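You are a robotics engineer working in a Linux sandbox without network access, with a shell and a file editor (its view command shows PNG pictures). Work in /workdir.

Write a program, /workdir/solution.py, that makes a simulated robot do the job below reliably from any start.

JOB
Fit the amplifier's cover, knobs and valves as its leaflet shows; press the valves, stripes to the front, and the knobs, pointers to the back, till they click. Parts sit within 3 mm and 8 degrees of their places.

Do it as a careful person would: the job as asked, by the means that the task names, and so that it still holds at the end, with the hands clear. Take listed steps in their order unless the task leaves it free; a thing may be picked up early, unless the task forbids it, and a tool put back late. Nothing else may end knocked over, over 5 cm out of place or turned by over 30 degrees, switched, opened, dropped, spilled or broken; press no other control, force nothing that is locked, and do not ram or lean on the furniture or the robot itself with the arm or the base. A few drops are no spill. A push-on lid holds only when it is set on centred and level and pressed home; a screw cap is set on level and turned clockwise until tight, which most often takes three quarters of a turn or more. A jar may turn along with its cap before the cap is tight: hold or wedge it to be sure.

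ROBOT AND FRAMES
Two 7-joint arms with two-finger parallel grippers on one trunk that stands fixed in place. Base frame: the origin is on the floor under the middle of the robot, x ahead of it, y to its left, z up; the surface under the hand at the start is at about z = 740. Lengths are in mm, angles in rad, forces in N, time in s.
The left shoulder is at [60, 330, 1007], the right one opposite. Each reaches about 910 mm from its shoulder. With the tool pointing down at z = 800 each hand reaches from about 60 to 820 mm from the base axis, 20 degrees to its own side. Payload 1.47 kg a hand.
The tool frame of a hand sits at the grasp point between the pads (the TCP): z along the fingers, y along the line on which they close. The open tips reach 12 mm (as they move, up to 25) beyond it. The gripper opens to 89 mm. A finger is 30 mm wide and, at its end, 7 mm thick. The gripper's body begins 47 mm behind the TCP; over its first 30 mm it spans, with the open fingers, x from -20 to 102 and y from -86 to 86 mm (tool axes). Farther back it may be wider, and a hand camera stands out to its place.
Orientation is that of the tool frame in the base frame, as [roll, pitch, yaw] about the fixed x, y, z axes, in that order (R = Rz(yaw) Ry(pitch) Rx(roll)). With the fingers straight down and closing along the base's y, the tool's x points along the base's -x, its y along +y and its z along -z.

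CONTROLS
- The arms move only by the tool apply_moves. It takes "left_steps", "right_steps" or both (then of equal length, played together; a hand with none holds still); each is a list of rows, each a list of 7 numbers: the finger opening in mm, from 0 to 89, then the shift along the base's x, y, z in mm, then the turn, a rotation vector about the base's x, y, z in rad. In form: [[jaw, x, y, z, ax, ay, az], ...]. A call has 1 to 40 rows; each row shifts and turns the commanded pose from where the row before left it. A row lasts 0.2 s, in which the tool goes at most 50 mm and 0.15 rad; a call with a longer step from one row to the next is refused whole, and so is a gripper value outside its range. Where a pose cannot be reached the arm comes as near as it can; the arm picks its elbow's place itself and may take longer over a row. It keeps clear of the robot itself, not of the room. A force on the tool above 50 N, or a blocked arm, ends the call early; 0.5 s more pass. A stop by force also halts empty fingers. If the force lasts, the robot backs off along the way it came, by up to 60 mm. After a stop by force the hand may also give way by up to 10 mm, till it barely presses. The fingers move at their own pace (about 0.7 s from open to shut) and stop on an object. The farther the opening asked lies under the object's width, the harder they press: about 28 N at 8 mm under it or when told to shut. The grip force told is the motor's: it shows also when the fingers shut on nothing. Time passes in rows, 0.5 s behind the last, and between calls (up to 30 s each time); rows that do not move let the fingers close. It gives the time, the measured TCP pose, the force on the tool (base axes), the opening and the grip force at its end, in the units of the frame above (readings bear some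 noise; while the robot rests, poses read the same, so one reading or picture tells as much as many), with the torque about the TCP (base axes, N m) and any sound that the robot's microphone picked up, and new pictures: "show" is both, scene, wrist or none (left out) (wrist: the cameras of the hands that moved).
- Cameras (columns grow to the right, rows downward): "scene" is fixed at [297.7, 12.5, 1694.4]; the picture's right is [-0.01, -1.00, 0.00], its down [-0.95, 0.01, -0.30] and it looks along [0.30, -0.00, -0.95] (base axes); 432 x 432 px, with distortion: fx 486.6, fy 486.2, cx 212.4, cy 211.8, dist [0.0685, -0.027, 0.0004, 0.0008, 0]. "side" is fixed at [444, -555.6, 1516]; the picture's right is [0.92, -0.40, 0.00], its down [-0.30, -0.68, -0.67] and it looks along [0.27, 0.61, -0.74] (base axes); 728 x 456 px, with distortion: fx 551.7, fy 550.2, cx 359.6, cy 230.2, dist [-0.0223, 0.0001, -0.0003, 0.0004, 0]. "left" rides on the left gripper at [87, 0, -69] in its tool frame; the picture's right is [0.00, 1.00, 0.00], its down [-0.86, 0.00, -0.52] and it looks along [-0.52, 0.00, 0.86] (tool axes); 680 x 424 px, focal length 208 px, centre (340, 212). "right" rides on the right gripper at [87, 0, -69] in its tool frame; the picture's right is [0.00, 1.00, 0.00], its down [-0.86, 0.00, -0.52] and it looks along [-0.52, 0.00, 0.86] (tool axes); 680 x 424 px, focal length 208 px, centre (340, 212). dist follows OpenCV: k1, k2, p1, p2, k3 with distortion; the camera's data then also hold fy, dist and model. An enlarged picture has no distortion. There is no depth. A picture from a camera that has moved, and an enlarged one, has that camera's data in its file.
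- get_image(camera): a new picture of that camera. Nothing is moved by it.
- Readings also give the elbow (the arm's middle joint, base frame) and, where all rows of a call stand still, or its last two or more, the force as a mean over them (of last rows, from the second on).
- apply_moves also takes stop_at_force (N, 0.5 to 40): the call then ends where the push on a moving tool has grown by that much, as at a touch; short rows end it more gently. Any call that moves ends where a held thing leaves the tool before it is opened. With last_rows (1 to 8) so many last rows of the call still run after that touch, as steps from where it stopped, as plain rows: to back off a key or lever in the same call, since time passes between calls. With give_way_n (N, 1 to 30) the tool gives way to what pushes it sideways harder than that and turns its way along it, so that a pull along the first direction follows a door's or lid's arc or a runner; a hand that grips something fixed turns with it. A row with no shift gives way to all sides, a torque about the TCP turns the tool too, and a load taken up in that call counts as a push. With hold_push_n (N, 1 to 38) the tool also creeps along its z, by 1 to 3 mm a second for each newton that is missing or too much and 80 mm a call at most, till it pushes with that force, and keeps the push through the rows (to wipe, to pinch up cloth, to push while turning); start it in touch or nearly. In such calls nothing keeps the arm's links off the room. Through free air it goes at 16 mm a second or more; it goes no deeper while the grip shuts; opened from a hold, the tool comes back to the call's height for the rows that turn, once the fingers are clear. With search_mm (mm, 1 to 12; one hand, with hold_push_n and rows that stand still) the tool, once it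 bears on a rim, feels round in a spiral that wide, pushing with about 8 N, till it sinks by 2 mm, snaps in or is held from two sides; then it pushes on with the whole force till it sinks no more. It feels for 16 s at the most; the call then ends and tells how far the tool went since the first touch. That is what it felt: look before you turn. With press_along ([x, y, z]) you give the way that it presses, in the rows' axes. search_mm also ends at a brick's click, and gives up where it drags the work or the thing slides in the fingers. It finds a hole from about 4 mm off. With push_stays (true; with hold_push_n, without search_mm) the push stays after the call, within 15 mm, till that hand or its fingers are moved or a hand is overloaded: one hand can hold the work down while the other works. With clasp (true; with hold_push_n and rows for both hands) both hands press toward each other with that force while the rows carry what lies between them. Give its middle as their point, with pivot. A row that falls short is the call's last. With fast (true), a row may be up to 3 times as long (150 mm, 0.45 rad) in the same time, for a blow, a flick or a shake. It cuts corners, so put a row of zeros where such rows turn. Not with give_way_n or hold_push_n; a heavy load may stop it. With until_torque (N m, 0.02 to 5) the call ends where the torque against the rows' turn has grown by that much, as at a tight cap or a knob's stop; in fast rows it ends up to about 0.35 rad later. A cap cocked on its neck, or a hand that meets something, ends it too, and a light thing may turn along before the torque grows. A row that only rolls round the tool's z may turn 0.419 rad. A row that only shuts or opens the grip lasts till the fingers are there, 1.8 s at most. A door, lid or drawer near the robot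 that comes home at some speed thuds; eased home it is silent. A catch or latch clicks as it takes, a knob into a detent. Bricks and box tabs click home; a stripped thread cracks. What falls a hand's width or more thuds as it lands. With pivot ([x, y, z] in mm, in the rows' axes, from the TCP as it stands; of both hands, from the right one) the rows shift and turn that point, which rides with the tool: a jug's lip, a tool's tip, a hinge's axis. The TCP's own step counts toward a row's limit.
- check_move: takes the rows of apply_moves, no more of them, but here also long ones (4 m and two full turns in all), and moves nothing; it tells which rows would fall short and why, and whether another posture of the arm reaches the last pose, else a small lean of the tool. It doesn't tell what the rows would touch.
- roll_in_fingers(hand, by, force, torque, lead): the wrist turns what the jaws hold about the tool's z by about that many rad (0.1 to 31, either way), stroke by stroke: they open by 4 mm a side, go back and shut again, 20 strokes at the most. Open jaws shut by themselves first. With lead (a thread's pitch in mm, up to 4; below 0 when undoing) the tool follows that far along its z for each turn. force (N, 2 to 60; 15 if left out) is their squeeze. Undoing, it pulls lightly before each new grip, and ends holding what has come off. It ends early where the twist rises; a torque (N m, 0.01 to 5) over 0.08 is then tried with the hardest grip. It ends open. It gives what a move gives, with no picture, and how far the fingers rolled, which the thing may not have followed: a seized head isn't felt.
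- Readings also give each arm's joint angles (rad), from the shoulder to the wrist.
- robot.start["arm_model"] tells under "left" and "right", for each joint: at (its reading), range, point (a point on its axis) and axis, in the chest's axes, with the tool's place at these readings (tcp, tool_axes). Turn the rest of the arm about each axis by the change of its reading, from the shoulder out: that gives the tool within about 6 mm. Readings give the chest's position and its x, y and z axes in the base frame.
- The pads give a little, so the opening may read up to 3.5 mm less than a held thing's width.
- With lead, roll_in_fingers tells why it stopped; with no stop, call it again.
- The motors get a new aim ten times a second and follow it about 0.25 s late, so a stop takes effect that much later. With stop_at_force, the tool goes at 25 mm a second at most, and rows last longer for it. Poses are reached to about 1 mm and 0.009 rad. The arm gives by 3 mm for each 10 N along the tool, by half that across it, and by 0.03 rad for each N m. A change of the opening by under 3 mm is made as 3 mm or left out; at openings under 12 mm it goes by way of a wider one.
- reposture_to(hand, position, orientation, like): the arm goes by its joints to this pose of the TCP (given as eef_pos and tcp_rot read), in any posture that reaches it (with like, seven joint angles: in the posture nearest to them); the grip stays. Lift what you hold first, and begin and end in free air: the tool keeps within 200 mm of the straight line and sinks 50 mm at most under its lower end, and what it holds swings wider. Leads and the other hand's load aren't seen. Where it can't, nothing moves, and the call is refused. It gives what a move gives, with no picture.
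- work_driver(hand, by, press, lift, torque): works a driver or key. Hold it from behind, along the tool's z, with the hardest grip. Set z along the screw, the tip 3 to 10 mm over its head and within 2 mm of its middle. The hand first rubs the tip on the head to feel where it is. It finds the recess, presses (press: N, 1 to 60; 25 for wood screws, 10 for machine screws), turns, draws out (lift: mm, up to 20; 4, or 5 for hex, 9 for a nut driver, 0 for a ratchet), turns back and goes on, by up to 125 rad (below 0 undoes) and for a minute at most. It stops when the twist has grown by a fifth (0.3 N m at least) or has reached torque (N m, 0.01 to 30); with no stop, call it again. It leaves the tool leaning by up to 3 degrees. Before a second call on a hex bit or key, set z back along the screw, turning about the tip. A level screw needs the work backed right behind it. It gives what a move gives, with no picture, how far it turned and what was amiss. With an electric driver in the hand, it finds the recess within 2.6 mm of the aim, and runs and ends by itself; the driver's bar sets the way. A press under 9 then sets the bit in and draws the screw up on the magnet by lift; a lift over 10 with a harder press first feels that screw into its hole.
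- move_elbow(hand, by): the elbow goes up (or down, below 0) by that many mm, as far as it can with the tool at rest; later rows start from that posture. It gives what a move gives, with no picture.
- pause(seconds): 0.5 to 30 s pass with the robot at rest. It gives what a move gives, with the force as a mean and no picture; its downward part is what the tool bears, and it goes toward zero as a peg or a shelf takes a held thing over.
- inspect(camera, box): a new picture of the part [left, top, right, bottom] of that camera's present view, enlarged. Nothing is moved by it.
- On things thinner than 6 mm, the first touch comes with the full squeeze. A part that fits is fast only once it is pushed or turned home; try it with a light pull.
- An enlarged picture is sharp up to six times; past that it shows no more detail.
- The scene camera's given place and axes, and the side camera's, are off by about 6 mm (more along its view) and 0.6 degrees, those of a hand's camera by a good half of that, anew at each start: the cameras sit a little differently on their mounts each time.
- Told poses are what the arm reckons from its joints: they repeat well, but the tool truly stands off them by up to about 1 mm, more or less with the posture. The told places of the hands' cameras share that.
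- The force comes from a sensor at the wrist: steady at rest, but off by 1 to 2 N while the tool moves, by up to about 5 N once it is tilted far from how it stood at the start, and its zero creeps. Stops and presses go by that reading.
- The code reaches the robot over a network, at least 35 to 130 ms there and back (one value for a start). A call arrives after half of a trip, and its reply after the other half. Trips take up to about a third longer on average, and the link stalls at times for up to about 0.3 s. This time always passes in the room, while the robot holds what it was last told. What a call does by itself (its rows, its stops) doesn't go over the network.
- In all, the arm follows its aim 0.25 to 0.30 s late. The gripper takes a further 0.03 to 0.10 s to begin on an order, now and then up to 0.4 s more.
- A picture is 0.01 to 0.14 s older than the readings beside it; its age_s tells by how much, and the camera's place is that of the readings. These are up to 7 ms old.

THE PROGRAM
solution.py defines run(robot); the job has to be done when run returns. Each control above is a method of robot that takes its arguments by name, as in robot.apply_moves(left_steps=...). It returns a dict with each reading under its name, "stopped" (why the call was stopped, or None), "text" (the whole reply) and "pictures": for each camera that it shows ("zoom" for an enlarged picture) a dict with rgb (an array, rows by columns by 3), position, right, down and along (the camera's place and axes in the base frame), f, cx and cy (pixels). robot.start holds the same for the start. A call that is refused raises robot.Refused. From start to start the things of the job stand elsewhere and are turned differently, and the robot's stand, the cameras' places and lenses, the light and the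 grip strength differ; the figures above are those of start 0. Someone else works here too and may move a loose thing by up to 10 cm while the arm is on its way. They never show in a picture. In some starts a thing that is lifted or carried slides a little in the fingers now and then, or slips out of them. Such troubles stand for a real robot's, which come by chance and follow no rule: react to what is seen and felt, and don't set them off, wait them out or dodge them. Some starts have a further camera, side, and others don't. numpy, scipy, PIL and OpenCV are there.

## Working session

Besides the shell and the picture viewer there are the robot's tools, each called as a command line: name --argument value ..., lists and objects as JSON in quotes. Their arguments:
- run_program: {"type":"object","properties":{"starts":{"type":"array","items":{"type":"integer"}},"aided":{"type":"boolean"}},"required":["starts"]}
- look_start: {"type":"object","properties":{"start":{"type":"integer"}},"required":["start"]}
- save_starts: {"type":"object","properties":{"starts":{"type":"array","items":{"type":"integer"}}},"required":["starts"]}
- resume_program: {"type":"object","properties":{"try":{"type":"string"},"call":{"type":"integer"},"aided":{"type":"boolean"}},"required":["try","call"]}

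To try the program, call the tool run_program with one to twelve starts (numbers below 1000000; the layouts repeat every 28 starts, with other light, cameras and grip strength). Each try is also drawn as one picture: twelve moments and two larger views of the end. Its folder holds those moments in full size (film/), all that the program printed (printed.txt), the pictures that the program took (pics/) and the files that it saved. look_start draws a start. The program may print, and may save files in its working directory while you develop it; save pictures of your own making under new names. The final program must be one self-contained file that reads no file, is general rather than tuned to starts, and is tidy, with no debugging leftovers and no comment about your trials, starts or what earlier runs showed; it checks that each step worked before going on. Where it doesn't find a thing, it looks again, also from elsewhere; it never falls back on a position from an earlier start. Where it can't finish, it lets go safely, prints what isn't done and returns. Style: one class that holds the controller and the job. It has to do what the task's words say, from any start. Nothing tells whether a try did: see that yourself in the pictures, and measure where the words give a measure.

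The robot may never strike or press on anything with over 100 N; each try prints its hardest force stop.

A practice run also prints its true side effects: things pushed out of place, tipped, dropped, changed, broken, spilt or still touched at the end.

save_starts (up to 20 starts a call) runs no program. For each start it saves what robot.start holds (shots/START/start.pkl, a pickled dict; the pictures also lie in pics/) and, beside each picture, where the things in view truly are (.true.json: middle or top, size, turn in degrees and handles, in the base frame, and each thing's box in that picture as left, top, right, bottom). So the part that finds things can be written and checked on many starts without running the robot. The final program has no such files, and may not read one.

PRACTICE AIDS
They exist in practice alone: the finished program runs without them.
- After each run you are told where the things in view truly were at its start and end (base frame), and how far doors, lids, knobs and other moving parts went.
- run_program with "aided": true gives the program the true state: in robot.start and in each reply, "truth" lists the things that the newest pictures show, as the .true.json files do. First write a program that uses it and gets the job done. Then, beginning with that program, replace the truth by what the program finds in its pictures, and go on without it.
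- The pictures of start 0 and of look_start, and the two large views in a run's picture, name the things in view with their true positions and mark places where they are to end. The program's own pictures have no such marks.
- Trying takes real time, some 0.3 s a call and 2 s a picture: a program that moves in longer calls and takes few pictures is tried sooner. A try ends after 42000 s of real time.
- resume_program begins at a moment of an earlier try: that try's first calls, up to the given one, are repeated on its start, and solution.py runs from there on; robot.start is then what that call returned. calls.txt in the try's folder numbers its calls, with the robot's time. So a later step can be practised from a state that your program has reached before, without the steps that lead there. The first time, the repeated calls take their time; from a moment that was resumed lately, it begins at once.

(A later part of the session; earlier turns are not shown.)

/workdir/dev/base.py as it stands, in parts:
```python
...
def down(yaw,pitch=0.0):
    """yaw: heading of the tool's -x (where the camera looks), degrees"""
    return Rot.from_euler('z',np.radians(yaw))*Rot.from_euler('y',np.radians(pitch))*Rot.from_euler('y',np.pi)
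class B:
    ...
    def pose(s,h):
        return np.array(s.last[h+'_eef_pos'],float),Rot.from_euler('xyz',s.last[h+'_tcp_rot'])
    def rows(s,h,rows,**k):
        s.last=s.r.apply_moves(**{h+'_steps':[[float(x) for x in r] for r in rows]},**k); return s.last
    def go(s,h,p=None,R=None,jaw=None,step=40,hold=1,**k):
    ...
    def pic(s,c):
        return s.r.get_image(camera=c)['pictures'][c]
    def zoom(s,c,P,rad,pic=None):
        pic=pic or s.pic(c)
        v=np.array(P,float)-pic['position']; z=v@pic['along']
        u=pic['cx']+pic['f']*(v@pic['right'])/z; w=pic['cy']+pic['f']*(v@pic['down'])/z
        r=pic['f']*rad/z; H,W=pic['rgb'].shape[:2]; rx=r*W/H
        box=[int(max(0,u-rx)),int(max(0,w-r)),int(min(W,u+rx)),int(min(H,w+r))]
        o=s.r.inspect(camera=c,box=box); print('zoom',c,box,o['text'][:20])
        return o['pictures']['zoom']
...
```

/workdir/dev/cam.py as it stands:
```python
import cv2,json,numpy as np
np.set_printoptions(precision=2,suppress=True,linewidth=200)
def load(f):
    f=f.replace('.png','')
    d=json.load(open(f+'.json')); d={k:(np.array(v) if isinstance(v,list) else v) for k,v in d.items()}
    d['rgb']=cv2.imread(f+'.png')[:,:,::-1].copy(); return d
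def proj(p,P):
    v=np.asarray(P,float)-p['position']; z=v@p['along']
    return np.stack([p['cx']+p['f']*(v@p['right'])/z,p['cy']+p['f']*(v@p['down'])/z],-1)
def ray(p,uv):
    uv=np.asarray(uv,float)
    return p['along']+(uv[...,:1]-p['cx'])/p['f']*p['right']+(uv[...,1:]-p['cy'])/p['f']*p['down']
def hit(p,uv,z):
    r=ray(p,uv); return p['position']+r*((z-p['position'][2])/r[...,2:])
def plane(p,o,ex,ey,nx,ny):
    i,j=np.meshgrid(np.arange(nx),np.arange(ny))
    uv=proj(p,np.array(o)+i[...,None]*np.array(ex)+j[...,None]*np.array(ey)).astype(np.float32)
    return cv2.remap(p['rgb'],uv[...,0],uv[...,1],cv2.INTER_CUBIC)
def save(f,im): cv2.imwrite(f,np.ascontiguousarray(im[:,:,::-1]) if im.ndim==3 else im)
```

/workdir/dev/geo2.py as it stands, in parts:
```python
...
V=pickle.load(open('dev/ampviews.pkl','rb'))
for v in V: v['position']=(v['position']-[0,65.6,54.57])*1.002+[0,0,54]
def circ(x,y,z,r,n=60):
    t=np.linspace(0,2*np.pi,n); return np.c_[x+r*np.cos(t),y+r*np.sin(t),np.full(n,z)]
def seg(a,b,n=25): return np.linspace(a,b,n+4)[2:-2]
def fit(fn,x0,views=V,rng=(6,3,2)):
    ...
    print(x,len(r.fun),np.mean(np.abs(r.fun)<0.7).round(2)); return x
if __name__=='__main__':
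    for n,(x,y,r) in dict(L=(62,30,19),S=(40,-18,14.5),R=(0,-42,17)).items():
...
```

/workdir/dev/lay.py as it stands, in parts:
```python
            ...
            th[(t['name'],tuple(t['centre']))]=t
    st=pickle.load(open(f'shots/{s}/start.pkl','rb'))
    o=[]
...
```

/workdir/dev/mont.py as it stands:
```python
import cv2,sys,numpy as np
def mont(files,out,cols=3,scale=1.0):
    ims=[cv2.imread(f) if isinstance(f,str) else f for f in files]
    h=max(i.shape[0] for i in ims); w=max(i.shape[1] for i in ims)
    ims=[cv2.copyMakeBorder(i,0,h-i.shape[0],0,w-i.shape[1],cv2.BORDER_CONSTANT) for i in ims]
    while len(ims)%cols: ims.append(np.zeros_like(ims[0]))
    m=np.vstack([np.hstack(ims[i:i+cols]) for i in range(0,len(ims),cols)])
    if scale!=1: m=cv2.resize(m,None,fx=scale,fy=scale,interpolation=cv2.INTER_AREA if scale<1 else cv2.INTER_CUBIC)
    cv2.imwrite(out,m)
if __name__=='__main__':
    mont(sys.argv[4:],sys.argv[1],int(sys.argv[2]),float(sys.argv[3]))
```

resume_program --try "006_start2" --call 55 --aided true

```text
start 2: the program ran to its end; ended at 157 s after 54 calls; force stops 0; side effects: va large0 is still touched; picture: runs/007_start2/film.png
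truly, at the start (base frame, mm): valve amplifier middle [521.0, 52.0, 783.0], turned -89.0 degrees; transformer cover middle [713.0, -53.0, 763.0], turned -67.0 degrees; large valve middle [542.0, 243.0, 790.0], turned -41.0 degrees; large valve middle [393.0, 221.0, 790.0], turned -136.0 degrees; rectifier valve middle [467.0, 232.0, 782.0], turned -111.0 degrees; small valve middle [478.0, -85.0, 777.0], turned -44.0 degrees; small valve middle [418.0, -80.0, 777.0], turned -129.0 degrees; control knob middle [560.0, -138.0, 749.0], turned -106.0 degrees; control knob middle [607.0, -150.0, 749.0], turned 11.0 degrees; long valve holder middle [467.0, 232.0, 748.0], turned -81.0 degrees; short valve holder middle [448.0, -83.0, 748.0], turned -94.0 degrees; gauze panel middle [512.0, -300.0, 787.0], turned -90.0 degrees; gauze panel middle [554.0, -300.0, 787.0], turned -90.0 degrees; gauze panel middle [596.0, -300.0, 787.0], turned -90.0 degrees; panel holder middle [575.0, -300.0, 748.0], turned -90.0 degrees; gauze panel middle [638.0, -300.0, 787.0], turned -90.0 degrees
truly, at the end (base frame, mm): valve amplifier middle [521.0, 52.0, 783.0], turned -89.0 degrees; transformer cover middle [557.0, 52.0, 807.0], turned -89.0 degrees; large valve middle [553.0, -10.0, 843.0], turned -89.0 degrees; large valve middle [393.0, 221.0, 790.0], turned -136.0 degrees; rectifier valve middle [467.0, 232.0, 782.0], turned -111.0 degrees; small valve middle [478.0, -85.0, 777.0], turned -44.0 degrees; small valve middle [418.0, -80.0, 777.0], turned -129.0 degrees; control knob middle [473.0, 121.0, 793.0], turned -88.0 degrees; control knob middle [476.0, -19.0, 793.0], turned -89.0 degrees; short valve holder middle [448.0, -83.0, 748.0], turned -94.0 degrees; gauze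 panel middle [512.0, -300.0, 787.0], turned -90.0 degrees; gauze panel middle [554.0, -300.0, 787.0], turned -90.0 degrees; long valve holder middle [467.0, 232.0, 748.0], turned -81.0 degrees; thumb nut middle [469.0, -420.0, 748.0], turned -90.0 degrees; gauze panel middle [596.0, -300.0, 787.0], turned -90.0 degrees; gauze panel middle [638.0, -300.0, 787.0], turned -90.0 degrees
 [0.06, -0.01, 0.01] 37.7  None
   over [0, 0] 111.4 [552.7  -9.4 866.1] [ 0.27 -0.28 -0.02] [0.0, -0.4, -0.3] [0.06, 0.0, 0.01] 37.7  None
        touch 114.0 [552.4  -9.8 863.2] [ 0.21 -0.28 -0.08] [0.1, -0.4, 0.2] [-0.01, 0.04, 0.01] 37.7 stopped in row 10  None
   over [-0.5, 0] 115.5 [552.2  -9.8 866.1] [ 0.27 -0.28 -0.02] [0.1, -0.4, -0.7] [0.05, 0.01, 0.0] 37.7  None
        touch 118.3 [552.3 -10.5 863.3] [ 0.27 -0.28 -0.08] [0.1, -0.6, 0.1] [0.03, 0.0, 0.01] 37.7 stopped in row 11  None
   over [-1, 0] 120.0 [551.4  -9.6 865.8] [ 0.27 -0.28 -0.02] [-0.1, 0.2, -0.3] [-0.04, -0.01, 0.01] 37.7  None
        touch 122.8 [552.3  -9.9 862.7] [ 0.21 -0.28 -0.02] [0.4, -0.6, 0.3] [0.01, -0.02, 0.0] 37.7 stopped in row 11  None
   over [-1.5, 0] 124.3 [551.9  -9.8 866.1] [ 0.27 -0.28 -0.02] [0.1, -0.2, -0.4] [0.03, 0.01, 0.0] 37.7  None
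        touch 127.1 [552.1  -9.9 862.7] [ 0.27 -0.28 -0.02] [0.1, -0.1, 0.5] [-0.04, -0.04, 0.01] 37.7 stopped in row 11  None
   over [-2, 0] 128.8 [550.3  -9.8 866.7] [ 0.27 -0.28 -0.08] [0.0, 0.0, -0.5] [0.0, 0.01, 0.0] 37.7  None
        touch 131.7 [551.1 -10.1 862.7] [ 0.21 -0.28 -0.02] [0.6, -0.2, 0.1] [-0.03, 0.0, 0.0] 37.7 stopped in row 12  None
   over [-0.5, 0.5] 133.4 [552.5  -9.6 867. ] [ 0.27 -0.28 -0.02] [0.1, -0.1, -0.6] [0.01, 0.02, 0.01] 37.7  None
        touch 136.4 [552.3  -9.9 863.4] [ 0.27 -0.28 -0.02] [0.2, -0.5, 0.4] [0.03, 0.01, 0.0] 37.7 stopped in row 12  None
   over [-0.5, 1] 138.0 [552.8  -8.6 866.6] [ 0.27 -0.28 -0.02] [0.1, -0.1, -0.6] [0.0, 0.02, 0.01] 37.7  None
        touch 140.6 [552.8  -8.8 864.4] [ 0.27 -0.28 -0.02] [-0.2, -0.2, 0.5] [0.04, 0.0, 0.0] 37.7 stopped in row 10  None
   over [-0.5, 1.5] 143.2 [552.9  -8.6 867.5] [ 0.27 -0.28 -0.02] [0.2, -0.4, -0.3] [0.05, 0.03, 0.01] 37.7  None
        touch 146.2 [552.9  -8.4 864.6] [ 0.27 -0.28 -0.02] [0.3, -0.2, 0.7] [0.02, 0.0, 0.0] 37.7 stopped in row 12  None
   over [-0.5, -0.5] 147.7 [552.6 -10.2 867.5] [ 0.27 -0.28 -0.02] [0.1, 0.4, -0.2] [-0.05, 0.02, 0.01] 37.7  None
        touch 150.9 [552.3 -10.6 863.1] [ 0.27 -0.28 -0.02] [0.2, -0.7, 0.4] [0.05, -0.01, 0.01] 37.7 stopped in row 13  None
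   over [-0.5, -1] 152.4 [552.2 -10.5 868.1] [ 0.27 -0.28 -0.02] [0.2, -0.2, -0.6] [0.03, 0.04, 0.0] 37.7  None
        touch 155.8 [552.3 -10.6 863.2] [ 0.27 -0.28 -0.02] [0.1, -0.2, 0.2] [0.02, -0.02, 0.01] 37.7 stopped in row 14  None
[([553.0, -10.0, 843.0], -89.0, 1, [799.0, 887.0]), ([393.0, 221.0, 790.0], -136.0, 0, [746.0, 834.0])]
```

```bash
cd /workdir; cat $(ls -d runs/* | tail -1)/printed.txt | tr -s ' '
```

```text
 s 90.7 [552.6 -9.5 869.4] [ 0.27 -0.28 0.04] [0.0, 0.1, -0.2] [-0.02, 0.0, 0.01] 37.7 None
 [0, 0, 0] 91.5 [552.6 -9.5 869.3] [ 0.27 -0.28 0.04] [-0.1, 0.0, -0.4] [-0.01, -0.01, 0.0] 37.7 None
 [0.3, 0, 0] 92.4 [552.6 -9.5 869.3] [ 0.27 -0.28 0.04] [0.0, 0.3, -0.4] [-0.05, -0.01, 0.0] 37.7 None
 [0.3, 0, 0] 93.2 [552.6 -9.5 869.3] [ 0.27 -0.28 0.04] [-0.2, -0.1, -0.5] [0.0, -0.03, 0.0] 37.7 None
 [0.3, 0, 0] 93.9 [554. -9.9 870.2] [ 0.27 -0.28 0.04] [-0.2, -0.1, -0.4] [0.01, -0.04, 0.0] 37.7 None
 [-0.3, 0, 0] 94.7 [554. -9.8 870.2] [ 0.27 -0.28 0.04] [-0.2, 0.0, -0.6] [-0.01, -0.03, -0.01] 37.7 None
 [-0.3, 0, 0] 95.5 [552.6 -9.8 870.1] [ 0.27 -0.28 -0.08] [-0.2, 0.2, -0.5] [-0.02, -0.02, 0.0] 37.7 None
 [-0.3, 0, 0] 96.4 [552.6 -9.8 870.1] [ 0.27 -0.28 0.04] [-0.1, 0.1, -0.4] [-0.01, -0.01, 0.0] 37.7 None
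 [0, 0.3, 0] 97.2 [552.6 -9.8 870.1] [ 0.27 -0.28 0.04] [0.0, 0.1, -0.4] [-0.01, 0.0, 0.0] 37.7 None
 [0, 0.3, 0] 98.0 [552.6 -9.8 870.1] [ 0.27 -0.28 0.04] [-0.2, 0.1, -0.4] [-0.03, -0.03, -0.01] 37.7 None
 [0, -0.3, 0] 98.8 [552.6 -9.8 870.1] [ 0.27 -0.28 0.04] [-0.1, 0.1, -0.5] [-0.02, -0.01, 0.0] 37.7 None
 [0, -0.3, 0] 99.5 [552.7 -9.8 870.1] [ 0.27 -0.28 0.04] [-0.2, 0.2, -0.4] [-0.02, -0.02, 0.01] 37.7 None
 [0, 0, 3] 100.3 [552.7 -9.8 872.9] [ 0.27 -0.28 0.04] [-0.2, 0.2, -0.4] [-0.02, -0.02, 0.0] 37.7 None
 [0, 0, -3] 101.1 [552.7 -9.9 869.4] [ 0.27 -0.28 -0.08] [-0.2, 0.0, -0.3] [0.0, -0.03, 0.0] 37.7 None
 [0, 0, 3] 101.9 [553. -9.8 872.3] [ 0.27 -0.28 0.04] [0.0, -0.2, -0.3] [0.02, 0.01, 0.0] 37.7 None
 [0, 0, -3] 102.7 [552.6 -9.9 869.9] [ 0.27 -0.28 0.04] [0.4, -0.1, -0.4] [0.02, 0.05, 0.0] 37.7 None
 [0, 0, 30] 104.2 [552.4 -9.8 899.5] [ 0.27 -0.28 0.04] [0.0, 0.2, -0.4] [-0.03, -0.01, -0.01] 37.7 None
 [0, 0, -30] 105.8 [553. -10. 870.1] [ 0.27 -0.28 0.04] [0.1, -0.1, -0.5] [0.01, 0.02, 0.0] 37.7 None
 [0, 0, 30] 107.4 [553.2 -10. 899.6] [ 0.27 -0.28 0.04] [0.1, -0.3, -0.4] [0.03, 0.02, 0.01] 37.7 None
 [0, 0, -30] 108.1 [553.3 -10.2 870.1] [ 0.21 -0.4 -0.08] [0.0, 0.0, 0.2] [-0.01, 0.0, -0.01] 37.7 None
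 [0, 0, -1] 108.9 [552.9 -9.4 868.6] [ 0.27 -0.28 -0.02] [-0.2, -0.1, -0.5] [0.0, -0.03, 0.0] 37.7 None
 [0, 0, -1] 109.8 [552.8 -9.5 866.9] [ 0.27 -0.28 -0.02] [0.0, -0.2, -0.1] [0.02, 0.01, 0.0] 37.7 None
 [0, 0, -1] 110.6 [552.6 -9.4 865.9] [ 0.27 -0.28 -0.02] [-0.1, -0.5, -0.5] [0.06, -0.01, 0.01] 37.7 None
 over [0, 0] 111.4 [552.7 -9.4 866.1] [ 0.27 -0.28 -0.02] [0.0, -0.4, -0.3] [0.06, 0.0, 0.01] 37.7 None
 touch 114.0 [552.4 -9.8 863.2] [ 0.21 -0.28 -0.08] [0.1, -0.4, 0.2] [-0.01, 0.04, 0.01] 37.7 stopped in row 10 None
 over [-0.5, 0] 115.5 [552.2 -9.8 866.1] [ 0.27 -0.28 -0.02] [0.1, -0.4, -0.7] [0.05, 0.01, 0.0] 37.7 None
 touch 118.3 [552.3 -10.5 863.3] [ 0.27 -0.28 -0.08] [0.1, -0.6, 0.1] [0.03, 0.0, 0.01] 37.7 stopped in row 11 None
 over [-1, 0] 120.0 [551.4 -9.6 865.8] [ 0.27 -0.28 -0.02] [-0.1, 0.2, -0.3] [-0.04, -0.01, 0.01] 37.7 None
 touch 122.8 [552.3 -9.9 862.7] [ 0.21 -0.28 -0.02] [0.4, -0.6, 0.3] [0.01, -0.02, 0.0] 37.7 stopped in row 11 None
 over [-1.5, 0] 124.3 [551.9 -9.8 866.1] [ 0.27 -0.28 -0.02] [0.1, -0.2, -0.4] [0.03, 0.01, 0.0] 37.7 None
 touch 127.1 [552.1 -9.9 862.7] [ 0.27 -0.28 -0.02] [0.1, -0.1, 0.5] [-0.04, -0.04, 0.01] 37.7 stopped in row 11 None
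 over [-2, 0] 128.8 [550.3 -9.8 866.7] [ 0.27 -0.28 -0.08] [0.0, 0.0, -0.5] [0.0, 0.01, 0.0] 37.7 None
 touch 131.7 [551.1 -10.1 862.7] [ 0.21 -0.28 -0.02] [0.6, -0.2, 0.1] [-0.03, 0.0, 0.0] 37.7 stopped in row 12 None
 over [-0.5, 0.5] 133.4 [552.5 -9.6 867. ] [ 0.27 -0.28 -0.02] [0.1, -0.1, -0.6] [0.01, 0.02, 0.01] 37.7 None
 touch 136.4 [552.3 -9.9 863.4] [ 0.27 -0.28 -0.02] [0.2, -0.5, 0.4] [0.03, 0.01, 0.0] 37.7 stopped in row 12 None
 over [-0.5, 1] 138.0 [552.8 -8.6 866.6] [ 0.27 -0.28 -0.02] [0.1, -0.1, -0.6] [0.0, 0.02, 0.01] 37.7 None
 touch 140.6 [552.8 -8.8 864.4] [ 0.27 -0.28 -0.02] [-0.2, -0.2, 0.5] [0.04, 0.0, 0.0] 37.7 stopped in row 10 None
 over [-0.5, 1.5] 143.2 [552.9 -8.6 867.5] [ 0.27 -0.28 -0.02] [0.2, -0.4, -0.3] [0.05, 0.03, 0.01] 37.7 None
 touch 146.2 [552.9 -8.4 864.6] [ 0.27 -0.28 -0.02] [0.3, -0.2, 0.7] [0.02, 0.0, 0.0] 37.7 stopped in row 12 None
 over [-0.5, -0.5] 147.7 [552.6 -10.2 867.5] [ 0.27 -0.28 -0.02] [0.1, 0.4, -0.2] [-0.05, 0.02, 0.01] 37.7 None
 touch 150.9 [552.3 -10.6 863.1] [ 0.27 -0.28 -0.02] [0.2, -0.7, 0.4] [0.05, -0.01, 0.01] 37.7 stopped in row 13 None
 over [-0.5, -1] 152.4 [552.2 -10.5 868.1] [ 0.27 -0.28 -0.02] [0.2, -0.2, -0.6] [0.03, 0.04, 0.0] 37.7 None
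 touch 155.8 [552.3 -10.6 863.2] [ 0.27 -0.28 -0.02] [0.1, -0.2, 0.2] [0.02, -0.02, 0.01] 37.7 stopped in row 14 None
[([553.0, -10.0, 843.0], -89.0, 1, [799.0, 887.0]), ([393.0, 221.0, 790.0], -136.0, 0, [746.0, 834.0])]
```

```bash
cd /workdir && cat dev/base.py > solution.py; cat >> solution.py <<'E'
def run(robot):
    b=B(robot); h='left'; b.jaw[h]=0
    P=lambda: np.array(b.last[h+'_eef_pos'])
    def rep(tag):
        r=b.last; print(tag,P(),r[h+'_contact_force'],r[h+'_ft_torque'],(r['stopped'] or '')[:18],r.get('heard',''))
    def tr():
        r=robot.get_image(camera=h)
        print([(x['centre'],x['yaw'],x['tilt'],x['foot_top_z']) for x in r['truth'] if x['name']=='large valve'][0])
    b.rows(h,[[0,-0.3,-0.4,-4,0,0,np.radians(5)]]); rep('over')
    for i in range(26):
        b.rows(h,[[0,0,0,-1,0,0,0]]); rep(i)
        if b.last[h+'_contact_force'][2]>35: break
    b.rows(h,[[0,0,0,b.last[h+'_contact_force'][2]*0.3,0,0,0]]); rep('ease'); tr()
    for i in range(5):
        b.rows(h,[[0,0,0,1,0,0,0]]); rep('pull')
    tr()
E
```

```text
(no output)
```

resume_program --try "006_start2" --call 55 --aided true

```text
start 2: the program ran to its end; ended at 117 s after 35 calls; force stops 0; side effects: va large0 is still touched; picture: runs/008_start2/film.png
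truly, at the start (base frame, mm): valve amplifier middle [521.0, 52.0, 783.0], turned -89.0 degrees; transformer cover middle [713.0, -53.0, 763.0], turned -67.0 degrees; large valve middle [542.0, 243.0, 790.0], turned -41.0 degrees; large valve middle [393.0, 221.0, 790.0], turned -136.0 degrees; rectifier valve middle [467.0, 232.0, 782.0], turned -111.0 degrees; small valve middle [478.0, -85.0, 777.0], turned -44.0 degrees; small valve middle [418.0, -80.0, 777.0], turned -129.0 degrees; control knob middle [560.0, -138.0, 749.0], turned -106.0 degrees; control knob middle [607.0, -150.0, 749.0], turned 11.0 degrees; long valve holder middle [467.0, 232.0, 748.0], turned -81.0 degrees; short valve holder middle [448.0, -83.0, 748.0], turned -94.0 degrees; gauze panel middle [512.0, -300.0, 787.0], turned -90.0 degrees; gauze panel middle [554.0, -300.0, 787.0], turned -90.0 degrees; gauze panel middle [596.0, -300.0, 787.0], turned -90.0 degrees; panel holder middle [575.0, -300.0, 748.0], turned -90.0 degrees; gauze panel middle [638.0, -300.0, 787.0], turned -90.0 degrees
truly, at the end (base frame, mm): valve amplifier middle [521.0, 52.0, 783.0], turned -89.0 degrees; transformer cover middle [557.0, 52.0, 807.0], turned -89.0 degrees; large valve middle [556.0, -10.0, 833.0], turned -84.0 degrees; large valve middle [393.0, 221.0, 790.0], turned -136.0 degrees; rectifier valve middle [467.0, 232.0, 782.0], turned -111.0 degrees; small valve middle [478.0, -85.0, 777.0], turned -44.0 degrees; small valve middle [418.0, -80.0, 777.0], turned -129.0 degrees; control knob middle [473.0, 121.0, 793.0], turned -88.0 degrees; control knob middle [476.0, -19.0, 793.0], turned -89.0 degrees; short valve holder middle [448.0, -83.0, 748.0], turned -94.0 degrees; gauze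 panel middle [512.0, -300.0, 787.0], turned -90.0 degrees; gauze panel middle [554.0, -300.0, 787.0], turned -90.0 degrees; long valve holder middle [467.0, 232.0, 748.0], turned -81.0 degrees; thumb nut middle [469.0, -420.0, 748.0], turned -90.0 degrees; gauze panel middle [596.0, -300.0, 787.0], turned -90.0 degrees; gauze panel middle [638.0, -300.0, 787.0], turned -90.0 degrees
over [552.3 -10.6 865.8] [0.1, 0.0, -0.5] [-0.01, 0.01, 0.0]  
0 [552.4 -10.1 864.2] [0.0, 0.0, -0.7] [-0.01, 0.0, 0.0]  
1 [552.4 -10.1 864. ] [0.0, -0.2, -0.3] [0.01, -0.01, 0.01]  
2 [552.3 -10.3 863.6] [-0.1, -0.2, 1.2] [0.03, 0.03, 0.01]  
3 [552.1 -10.5 863.3] [-1.2, 0.4, 3.5] [0.04, 0.08, 0.01]  
4 [552.2 -10.5 863.3] [-1.3, 0.4, 3.6] [0.04, 0.04, 0.01]  
5 [552.3 -10.4 863.2] [-1.6, 0.8, 5.2] [0.1, 0.12, 0.02]  
6 [552.8 -10.4 862. ] [-1.3, 1.1, 5.0] [0.06, 0.09, 0.01]  
7 [553.2 -10.3 861.7] [-1.7, 1.1, 6.7] [0.11, 0.13, 0.0]  
8 [553.2 -10.  861.3] [-1.2, 0.4, 7.6] [0.09, 0.1, 0.0]  
9 [553.1 -10.2 859.9] [-1.7, 0.5, 9.0] [0.13, 0.11, -0.01]  
10 [553.2 -10.2 859.9] [-1.0, 0.3, 7.7] [0.08, 0.11, 0.0]  
11 [553.9 -10.2 860.1] [-1.3, 1.4, 9.6] [0.15, 0.1, 0.01]  
12 [553.9 -10.1 860. ] [-1.4, 1.8, 10.8] [0.13, 0.13, 0.0]  
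13 [554.3 -10.  859.7] [-1.7, 2.1, 11.9] [0.14, 0.09, -0.01]  
14 [555.1  -9.8 859.3] [-1.2, 2.3, 13.0] [0.17, 0.13, -0.01]  
15 [555.1  -9.7 859.3] [-0.4, 1.9, 12.9] [0.15, 0.07, -0.01]  
16 [555.2  -9.7 859.1] [-0.6, 2.1, 14.3] [0.19, 0.12, 0.0]  
17 [555.5  -9.7 858.8] [-0.7, 2.5, 15.2] [0.19, 0.13, -0.01]  
18 [556.3  -9.8 858.2] [-0.3, 2.6, 16.2] [0.21, 0.12, 0.0]  
19 [556.4  -9.7 858.2] [-0.1, 2.4, 16.4] [0.22, 0.04, -0.01]  
20 [556.5  -9.7 858. ] [0.0, 2.7, 17.7] [0.21, 0.11, -0.02]  
21 [557.3  -9.6 857.9] [-0.3, 3.0, 18.8] [0.24, 0.05, 0.0]  
22 [557.5  -9.7 857.8] [-0.5, 4.2, 20.5] [0.29, 0.11, 0.0]  
23 [557.8  -9.7 857.7] [-1.7, 5.0, 22.0] [0.3, 0.07, 0.0]  
24 [557.8  -9.6 857.6] [-1.1, 4.0, 23.4] [0.33, 0.07, -0.01]  
25 [557.9  -9.6 857.5] [-1.6, 4.6, 24.7] [0.31, 0.08, 0.01]  
ease [557.6  -9.5 857.5] [3.1, 1.4, 13.0] [0.11, -0.14, 0.01]  
([557.0, -9.0, 832.0], -84.0, 7, [786.0, 878.0])
pull [557.4  -9.5 857.5] [2.9, 1.6, 12.8] [0.1, -0.14, 0.0]  
pull [557.3  -9.7 857.8] [2.9, 1.9, 11.5] [0.15, -0.11, 0.0]  
pull [556.8  -9.9 857.8] [2.8, 1.8, 10.5] [0.14, -0.11, 0.0]  
pull [556.4  -9.8 857.8] [3.0, 1.2, 9.1] [0.03, -0.14, 0.01]  
pull [555.9  -9.7 857.7] [2.9, 0.8, 7.7] [0.04, -0.14, 0.0]  
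([556.0, -10.0, 833.0], -84.0, 5, [787.0, 878.0])
```

```bash
cd /workdir
cat dev/base.py > solution.py; cat >> solution.py <<'E'
def run(robot):
    b=B(robot); h='left'; b.jaw[h]=0
    P=lambda: np.array(b.last[h+'_eef_pos'])
    R0=down(6.2); p0=np.array([552.3,-10.2])
    def rep(tag):
        r=b.last; print(tag,P(),np.degrees((b.pose(h)[1]*R0.inv()).as_rotvec()).round(1),r[h+'_contact_force'],(r['stopped'] or '')[:18],r.get('heard',''))
    def tr():
        r=robot.get_image(camera=h)
        print([(x['centre'],x['yaw'],x['tilt'],x['foot_top_z']) for x in r['truth'] if x['name']=='large valve'][0])
    b.rows(h,[[0,-0.3,-0.4,-4,0,0,np.radians(5)]]); rep('over'); print(b.last[h+'_joint angles'])
    def step(dz):
        e=p0-P()[:2]; rv=(R0*b.pose(h)[1].inv()).as_rotvec()
        b.rows(h,[[0,*(0.8*e),dz,*(0.8*rv)]])
    for i in range(20):
        step(-1.5); rep(i)
        if b.last[h+'_contact_force'][2]>35 or b.last.get('heard'): break
    tr(); print(b.last[h+'_joint angles'])
    for i in range(12):
        step(2); rep('pull')
        if b.last[h+'_contact_force'][2]<-4: break
    tr()
E
```

```text
(no output)
```

resume_program --try "006_start2" --call 55 --aided true

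```text
start 2: the program ran to its end; ended at 110 s after 26 calls; force stops 0; side effects: va large0 is still touched; picture: runs/009_start2/film.png
truly, at the start (base frame, mm): valve amplifier middle [521.0, 52.0, 783.0], turned -89.0 degrees; transformer cover middle [713.0, -53.0, 763.0], turned -67.0 degrees; large valve middle [542.0, 243.0, 790.0], turned -41.0 degrees; large valve middle [393.0, 221.0, 790.0], turned -136.0 degrees; rectifier valve middle [467.0, 232.0, 782.0], turned -111.0 degrees; small valve middle [478.0, -85.0, 777.0], turned -44.0 degrees; small valve middle [418.0, -80.0, 777.0], turned -129.0 degrees; control knob middle [560.0, -138.0, 749.0], turned -106.0 degrees; control knob middle [607.0, -150.0, 749.0], turned 11.0 degrees; long valve holder middle [467.0, 232.0, 748.0], turned -81.0 degrees; short valve holder middle [448.0, -83.0, 748.0], turned -94.0 degrees; gauze panel middle [512.0, -300.0, 787.0], turned -90.0 degrees; gauze panel middle [554.0, -300.0, 787.0], turned -90.0 degrees; gauze panel middle [596.0, -300.0, 787.0], turned -90.0 degrees; panel holder middle [575.0, -300.0, 748.0], turned -90.0 degrees; gauze panel middle [638.0, -300.0, 787.0], turned -90.0 degrees
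truly, at the end (base frame, mm): valve amplifier middle [521.0, 52.0, 783.0], turned -89.0 degrees; transformer cover middle [557.0, 52.0, 807.0], turned -89.0 degrees; large valve middle [552.0, -10.0, 829.0], turned -84.0 degrees; large valve middle [393.0, 221.0, 790.0], turned -136.0 degrees; rectifier valve middle [467.0, 232.0, 782.0], turned -111.0 degrees; small valve middle [478.0, -85.0, 777.0], turned -44.0 degrees; small valve middle [418.0, -80.0, 777.0], turned -129.0 degrees; control knob middle [473.0, 121.0, 793.0], turned -88.0 degrees; control knob middle [476.0, -19.0, 793.0], turned -89.0 degrees; short valve holder middle [448.0, -83.0, 748.0], turned -94.0 degrees; gauze panel middle [512.0, -300.0, 787.0], turned -90.0 degrees; gauze panel middle [554.0, -300.0, 787.0], turned -90.0 degrees; long valve holder middle [467.0, 232.0, 748.0], turned -81.0 degrees; thumb nut middle [469.0, -420.0, 748.0], turned -90.0 degrees; gauze panel middle [596.0, -300.0, 787.0], turned -90.0 degrees; panel holder middle [575.0, -300.0, 748.0], turned -90.0 degrees
over [552.3 -10.6 865.8] [ 0.2 -0.4  0.1] [0.1, 0.0, -0.5]  
[0.904, 0.557, -0.367, 1.616, 0.216, 1.009, -2.56]
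0 [552.5  -9.9 864.1] [-0.1  0.1 -0. ] [-0.1, -0.2, -0.5]  
1 [552.8  -9.7 863.6] [-0.1 -0.  -0. ] [-0.1, -0.3, 1.2]  
2 [552.7 -10.1 863.2] [-0.  -0.   0.1] [-0.5, 0.6, 3.3]  
3 [552.5 -10.2 863. ] [0.1 0.  0.1] [-1.2, 1.4, 5.1]  
4 [552.  -10.3 861.7] [-0.1 -0.2  0.1] [-0.1, 0.7, 5.9]  
5 [552.5 -10.3 860.5] [ 0.2  0.2 -0.4] [-1.2, 1.0, 6.5]  
6 [551.8  -9.8 860.2] [ 0.1 -0.3  0.1] [-1.0, 1.6, 7.7]  
7 [552.8 -10.1 859.8] [0.2 0.2 0.2] [-1.2, 2.4, 9.1]  
8 [553.6  -9.8 859.4] [ 0.  -0.1 -0.1] [0.0, 2.5, 10.5]  
9 [553.4  -9.8 859.2] [-0.1 -0.3 -0.1] [0.2, 2.9, 12.8]  
10 [553.2  -9.9 859. ] [ 0.  -0.4  0. ] [0.8, 3.6, 13.9]  
11 [553.4  -9.8 858.8] [-0.2 -0.   0.2] [0.6, 4.2, 15.5]  
12 [552.9 -10.  858.6] [-0.1 -0.3 -0. ] [1.7, 3.7, 16.5]  
13 [553.3  -9.8 858.3] [-0.1  0.2  0.2] [0.8, 5.1, 19.5]  
14 [551.8 -10.2 854.4] [0.1 0.1 0. ] [0.6, 5.2, 16.4]  snap
([552.0, -10.0, 829.0], -84.0, 0, [785.0, 873.0])
[0.89, 0.572, -0.353, 1.621, 0.223, 0.991, -2.567]
pull [551.8 -10.2 854.3] [0.1 0.2 0. ] [2.4, 4.3, 12.5]  
pull [551.7 -10.1 854.3] [0.  0.2 0. ] [3.8, 3.4, 9.3]  
pull [551.5  -9.9 854.3] [-0.2  0.1 -0.2] [3.2, 3.0, 6.8]  
pull [551.5 -10.3 854.4] [ 0.2  0.1 -0.1] [2.6, 3.3, 4.9]  
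pull [551.5 -10.3 854.4] [ 0.2  0.2 -0.1] [3.0, 2.2, 2.1]  
pull [551.1  -9.8 854.2] [-0.2 -0.   0.1] [3.8, 1.7, -1.1]  
pull [551.2 -10.2 854.2] [ 0.2  0.2 -0.1] [1.9, 1.7, -2.3]  
pull [551.2 -10.3 854.2] [ 0.3  0.3 -0.3] [2.8, 1.3, -5.3]  
([552.0, -10.0, 829.0], -84.0, 1, [785.0, 874.0])
```

```bash
cd /workdir
tail -3 runs/006_start2/calls.txt
cat dev/base.py > solution.py; cat >> solution.py <<'E'
def run(robot):
    b=B(robot); h='left'
    A=np.array([521.0,51.5,740.]); RA=Rot.from_euler('z',-88.8,degrees=True)
    def view(yaw,pitch,dist,T):
        R=down(yaw,pitch)
        ray=np.array([-0.4,0,0.916])
        p=T-R.apply(np.array([87,0,-69])+dist*ray)
        b.go(h,[p[0],p[1],980],R,jaw=89)
        b.go(h,p,R,hold=3,step=25)
        return b.pic(h)
    W=lambda *p:A+RA.apply(p)
    for yaw,pitch in((20,-40),(70,-25),(140,0)):
        pic=view(yaw,pitch,250,W(0,-10,80))
        b.zoom(h,W(-62,30,90),48,pic); b.zoom(h,W(0,-42,85),40,pic); b.zoom(h,W(40,-18,80),36,pic); b.zoom(h,W(70,-46,52),25,pic)
        p=b.pose(h)[0]; b.go(h,[p[0],p[1],980])
    b.go(h,[330,50,980],down(100)); b.go(h,[330,50,850],down(100))
    for w in (89,60,30):
        b.go(h,jaw=w,hold=4); robot.inspect(camera=h,box=[220,200,460,350])
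E
```

```text
122 188.9 s apply_moves
123 189.0 s get_image
124 191.4 s apply_moves
```

resume_program --try "006_start2" --call 124

```text
start 2: the program ran to its end; ended at 218 s after 32 calls; force stops 0; side effects: none; picture: runs/010_start2/film.png
truly, at the start (base frame, mm): valve amplifier middle [521.0, 52.0, 783.0], turned -89.0 degrees; transformer cover middle [713.0, -53.0, 763.0], turned -67.0 degrees; large valve middle [542.0, 243.0, 790.0], turned -41.0 degrees; large valve middle [393.0, 221.0, 790.0], turned -136.0 degrees; rectifier valve middle [467.0, 232.0, 782.0], turned -111.0 degrees; small valve middle [478.0, -85.0, 777.0], turned -44.0 degrees; small valve middle [418.0, -80.0, 777.0], turned -129.0 degrees; control knob middle [560.0, -138.0, 749.0], turned -106.0 degrees; control knob middle [607.0, -150.0, 749.0], turned 11.0 degrees; long valve holder middle [467.0, 232.0, 748.0], turned -81.0 degrees; short valve holder middle [448.0, -83.0, 748.0], turned -94.0 degrees; gauze panel middle [512.0, -300.0, 787.0], turned -90.0 degrees; gauze panel middle [554.0, -300.0, 787.0], turned -90.0 degrees; gauze panel middle [596.0, -300.0, 787.0], turned -90.0 degrees; panel holder middle [575.0, -300.0, 748.0], turned -90.0 degrees; gauze panel middle [638.0, -300.0, 787.0], turned -90.0 degrees
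truly, at the end (base frame, mm): valve amplifier middle [521.0, 52.0, 783.0], turned -89.0 degrees; transformer cover middle [557.0, 52.0, 807.0], turned -89.0 degrees; large valve middle [557.0, -10.0, 833.0], turned -89.0 degrees; large valve middle [549.0, 115.0, 829.0], turned -89.0 degrees; rectifier valve middle [479.0, 51.0, 821.0], turned -89.0 degrees; small valve middle [502.0, 91.0, 817.0], turned -89.0 degrees; small valve middle [504.0, 11.0, 817.0], turned -89.0 degrees; control knob middle [473.0, 121.0, 793.0], turned -88.0 degrees; control knob middle [476.0, -19.0, 793.0], turned -89.0 degrees; short valve holder middle [448.0, -83.0, 748.0], turned -94.0 degrees; long valve holder middle [467.0, 232.0, 748.0], turned -81.0 degrees; gauze panel middle [512.0, -300.0, 787.0], turned -90.0 degrees; gauze panel middle [554.0, -300.0, 787.0], turned -90.0 degrees; thumb nut middle [469.0, -420.0, 748.0], turned -90.0 degrees; gauze panel middle [596.0, -300.0, 787.0], turned -90.0 degrees; panel holder middle [575.0, -300.0, 748.0], turned -90.0 degrees
go left [405.    12.71 980.  ] err [0.4  0.19 0.7 ] [-0.01 -0.18 -0.14] F [0.3, -0.7, -0.2] w 88.8 0.1 None
go left [405.    12.71 934.21] err [-0.   -0.31  0.39] [ 0.1  -0.08 -0.03] F [0.0, -0.7, 0.1] w 88.8 0.1 None
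zoom left [318, 174, 425, 241] 6.33 times; it has a
zoom left [288, 136, 411, 213] 5.51 times; it has a
zoom left [255, 142, 360, 208] 6.42 times; it has a
zoom left [242, 106, 325, 157] 8.19 times; it has a
go left [405.   12.4 980. ] err [ 0.4 -1.   0. ] [-0.08 -0.03 -0.19] F [0.4, -0.6, -0.2] w 88.8 0.0 None
go left [483.85 -23.32 980.  ] err [-0.75  0.02 -1.3 ] [0.03 0.3  0.13] F [-0.3, -0.3, 0.0] w 88.8 0.0 None
go left [483.85 -23.32 959.52] err [0.85 0.02 0.98] [-0.15  0.14  0.15] F [-0.1, -0.6, 0.3] w 88.8 0.1 None
zoom left [277, 189, 383, 255] 6.41 times; it has a
zoom left [310, 144, 424, 215] 5.96 times; it has a
zoom left [278, 122, 390, 192] 6.06 times; it has a
zoom left [307, 80, 391, 132] 8.09 times; it has a
go left [484.7 -23.3 980. ] err [-0.9 -0.2  0.2] [ 0.   -0.   -0.11] F [-0.2, -0.5, -0.2] w 88.8 0.1 None
go left [520.96  42.93 980.  ] err [ 0.04 -0.73  0.5 ] [ 0.36 -0.15  0.06] F [-0.1, -0.5, 0.1] w 88.8 0.2 None
go left [520.96  42.93 980.  ] err [ 0.84  0.17 -0.7 ] [0.   0.15 0.12] F [0.1, -0.4, -0.1] w 88.8 0.1 None
zoom left [213, 156, 344, 237] 5.19 times; it has a
zoom left [305, 172, 410, 237] 6.48 times; it has a
zoom left [321, 137, 422, 200] 6.73 times; it has a
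zoom left [369, 142, 433, 182] 10.60 times; it has 
go left [521.8  43.1 980. ] err [-0.7  0.6  0.2] [0. 0. 0.] F [0.0, -0.4, 0.0] w 88.8 0.0 None
go left [330.  50. 980.] err [-0.2  0.1  0. ] [-0.24  0.05 -0.39] F [0.1, -0.1, -0.1] w 88.8 0.1 None
go left [330.  50. 850.] err [-0.5 -0.2  0.1] [-0.06  0.32  0.19] F [0.0, -0.1, 0.2] w 88.8 0.0 None
go left [329.5  49.8 850.1] err [ 0.  -0.1  0.2] [0. 0. 0.] F [0.2, -0.3, 0.1] w 88.8 0.1 None
go left [329.5  49.7 850.3] err [0. 0. 0.] [ 0.35 -0.35 -0.  ] F [0.3, 0.0, 0.0] w 59.9 0.1 None
go left [329.5  49.7 850.3] err [0. 0. 0.] [0. 0. 0.] F [0.2, -0.1, 0.1] w 30.0 0.1 None
```

```bash
cd /workdir; P=$(ls -d runs/* | tail -1)/pics; ls $P/*zoom.png | xargs -n1 basename | tr '\n' ' '; grep '^go' $P/../printed.txt | tail -3; python3 dev/mont.py view/a.png 2 1 $(ls $P/*zoom.png | sed -n '1p;2p;3p;4p;13p;15p')
```

```text
159_zoom.png 160_zoom.png 161_zoom.png 162_zoom.png 167_zoom.png 168_zoom.png 169_zoom.png 170_zoom.png 176_zoom.png 177_zoom.png 178_zoom.png 179_zoom.png 184_zoom.png 186_zoom.png 189_zoom.png go left [329.5  49.8 850.1] err [ 0.  -0.1  0.2] [0. 0. 0.] F [0.2, -0.3, 0.1] w 88.8 0.1 None
go left [329.5  49.7 850.3] err [0. 0. 0.] [ 0.35 -0.35 -0.  ] F [0.3, 0.0, 0.0] w 59.9 0.1 None
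go left [329.5  49.7 850.3] err [0. 0. 0.] [0. 0. 0.] F [0.2, -0.1, 0.1] w 30.0 0.1 None
```

View /workdir/view/a.png

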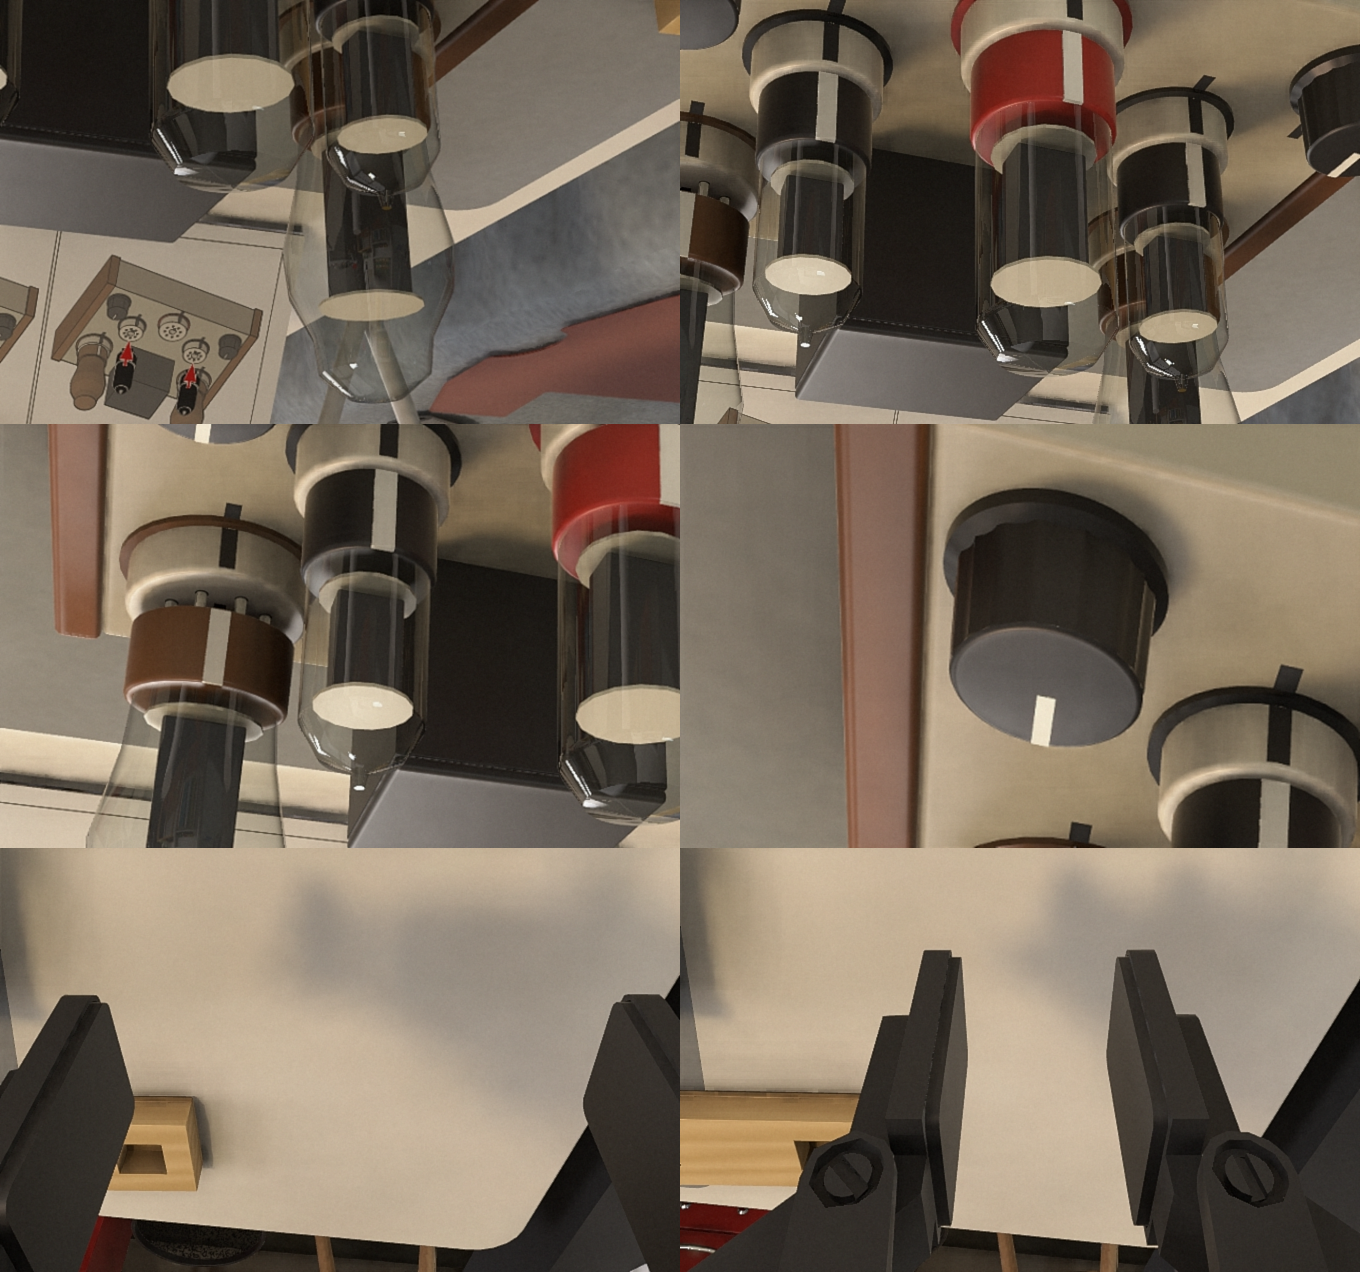

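```bash
cd /workdir && cat > dev/geo3.py <<'E'
import sys; sys.path.insert(0,'dev')
from geo2 import *
from scipy.spatial.transform import Rotation as Rot
E=np.r_[-3.42,.63,3.7-0.3,np.radians([.11,-.05,.2])]
def cam(p,e=E):
    q=dict(p); M=np.array([p['right'],p['down'],p['along']]).T
    q['position']=p['position']+M@e[:3]; M=M@Rot.from_rotvec(e[3:6]).as_matrix()
    q['right'],q['down'],q['along']=M.T; return q
# nominal mount
acc=[]
for s in range(40):
    st=pickle.load(open(f'shots/{s}/start.pkl','rb'))
    for h in('left','right'):
        R=Rot.from_euler('xyz',st[h+'_tcp_rot']).inv(); p=st['pictures'][h]
        acc.append(np.r_[R.apply(p['position']-st[h+'_eef_pos']),R.apply(p['right']),R.apply(p['down']),R.apply(p['along'])])
m=np.mean(acc,0); print(m.round(4).tolist(),np.std(acc,0))
def tool(p):
    q=dict(p); q['position'],q['right'],q['down'],q['along']=m.reshape(4,3); return cam(q)
def draw(v,C,sc=1):
    im=cv2.resize(v['rgb'],None,fx=sc,fy=sc)
    for c in C:
        for u in (proj(v,c)+.5)*sc-.5: cv2.circle(im,(int(round(u[0])),int(round(u[1]))),0,(0,255,0),-1)
    return im
D='runs/010_start2/pics/'
if __name__=='__main__':
  ims=[]
  for n,w in((184,88.8),(186,59.9),(189,30.0)):
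    v=tool(load(D+f'{n}_zoom')); tip=12+np.sqrt(55**2-(w/2-9)**2)-42.04
    def fn(p):
        C=[]
        for s in(1,-1):
            C+=[seg([-p[0],s*w/2,tip-30],[-p[0],s*w/2,tip-5]),seg([-12,s*w/2,tip+p[1]],[12,s*w/2,tip+p[1]]),
                seg([16,s*(w/2+p[2]),tip-15],[16,s*(w/2+p[2]),tip-4]),seg([14.5,s*(w/2+2),tip+p[3]],[14.5,s*(w/2+6),tip+p[3]],8),
                seg([8,s*(w/2+p[4]),tip-30],[8,s*(w/2+p[4]),tip-15])]
        return [c+[0,p[5],0] for c in C]
    x=fit(fn,[15,-1,6,-1,12,0],[v],rng=(8,4,2)); ims.append(draw(v,fn(x)))
  RA=Rot.from_euler('z',-88.8,degrees=True).inv()
  def amp(n,o):
    q=cam(load(D+f'{n}_zoom')); q['position']=RA.apply(q['position']-[521.0,51.5,740])-o
    for a in('right','down','along'): q[a]=RA.apply(q[a])
    return q
  out=[]
  for n,o in((159,(-62,30,54)),(160,(0,-42,54)),(161,(40,-18,54)),(162,(70,-46,44))):
    v=amp(n,o); d=v['position'].copy(); d[2]=0; d/=np.linalg.norm(d); e=np.array([-d[1],d[0],0])
    im=plane(v,-22*e+[0,0,85],e/8,[0,0,-1/8],352,760)
    for z in range(0,85,10): cv2.line(im,(0,(85-z)*8),(351,(85-z)*8),(0,255,0),1); cv2.putText(im,str(z),(0,(85-z)*8),0,.4,(255,255,0))
    for r in(-20,-10,0,10,20): cv2.line(im,(176+8*r,0),(176+8*r,759),(0,255,255),1)
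    out.append(im); print(np.degrees(np.arctan2(v['position'][2],np.hypot(*v['position'][:2]))))
  save('view/a.png',np.hstack(out))
  for nm,o,ns,x0 in(('L',(-62,30,54),(159,167,176),[0,0,56,11.5]),('R',(0,-42,54),(160,168,177),[0,0,46,10.5]),('S',(40,-18,54),(161,169,178),[0,0,36,8.5]),('K',(70,-46,44),(162,170,179),[0,0,17,11])):
    print(nm,'disc',end=' '); fit(lambda p:[circ(*p)],x0,[amp(n,o) for n in ns],rng=(12,6,3,2))
E
python3 dev/geo3.py
```

```text
[86.6365, -0.0497, -68.3409, 0.0001, 1.0, -0.0005, -0.8559, -0.0001, -0.5171, -0.5171, 0.0005, 0.8559] [0.37 0.43 0.25 0.   0.   0.   0.   0.   0.   0.   0.   0.  ]
[14.73 -0.43  6.95  0.05 11.97 -0.02] 151 0.87
[14.65 -0.31  6.89  0.33 10.88 -0.02] 190 0.95
[14.56 -0.42  6.91  0.26 13.87 -0.02] 216 0.98
25.860871054494265
35.73490207694877
34.098477004556294
40.614094376547136
L disc [-0.44  0.27 56.67 11.51] 150 0.71
R disc [-0.25  0.52 45.19 10.12] 149 0.64
S disc [-0.79 -0.66 36.11  8.38] 96 0.68
K disc [-0.43  0.23 15.9  10.86] 143 0.55
```

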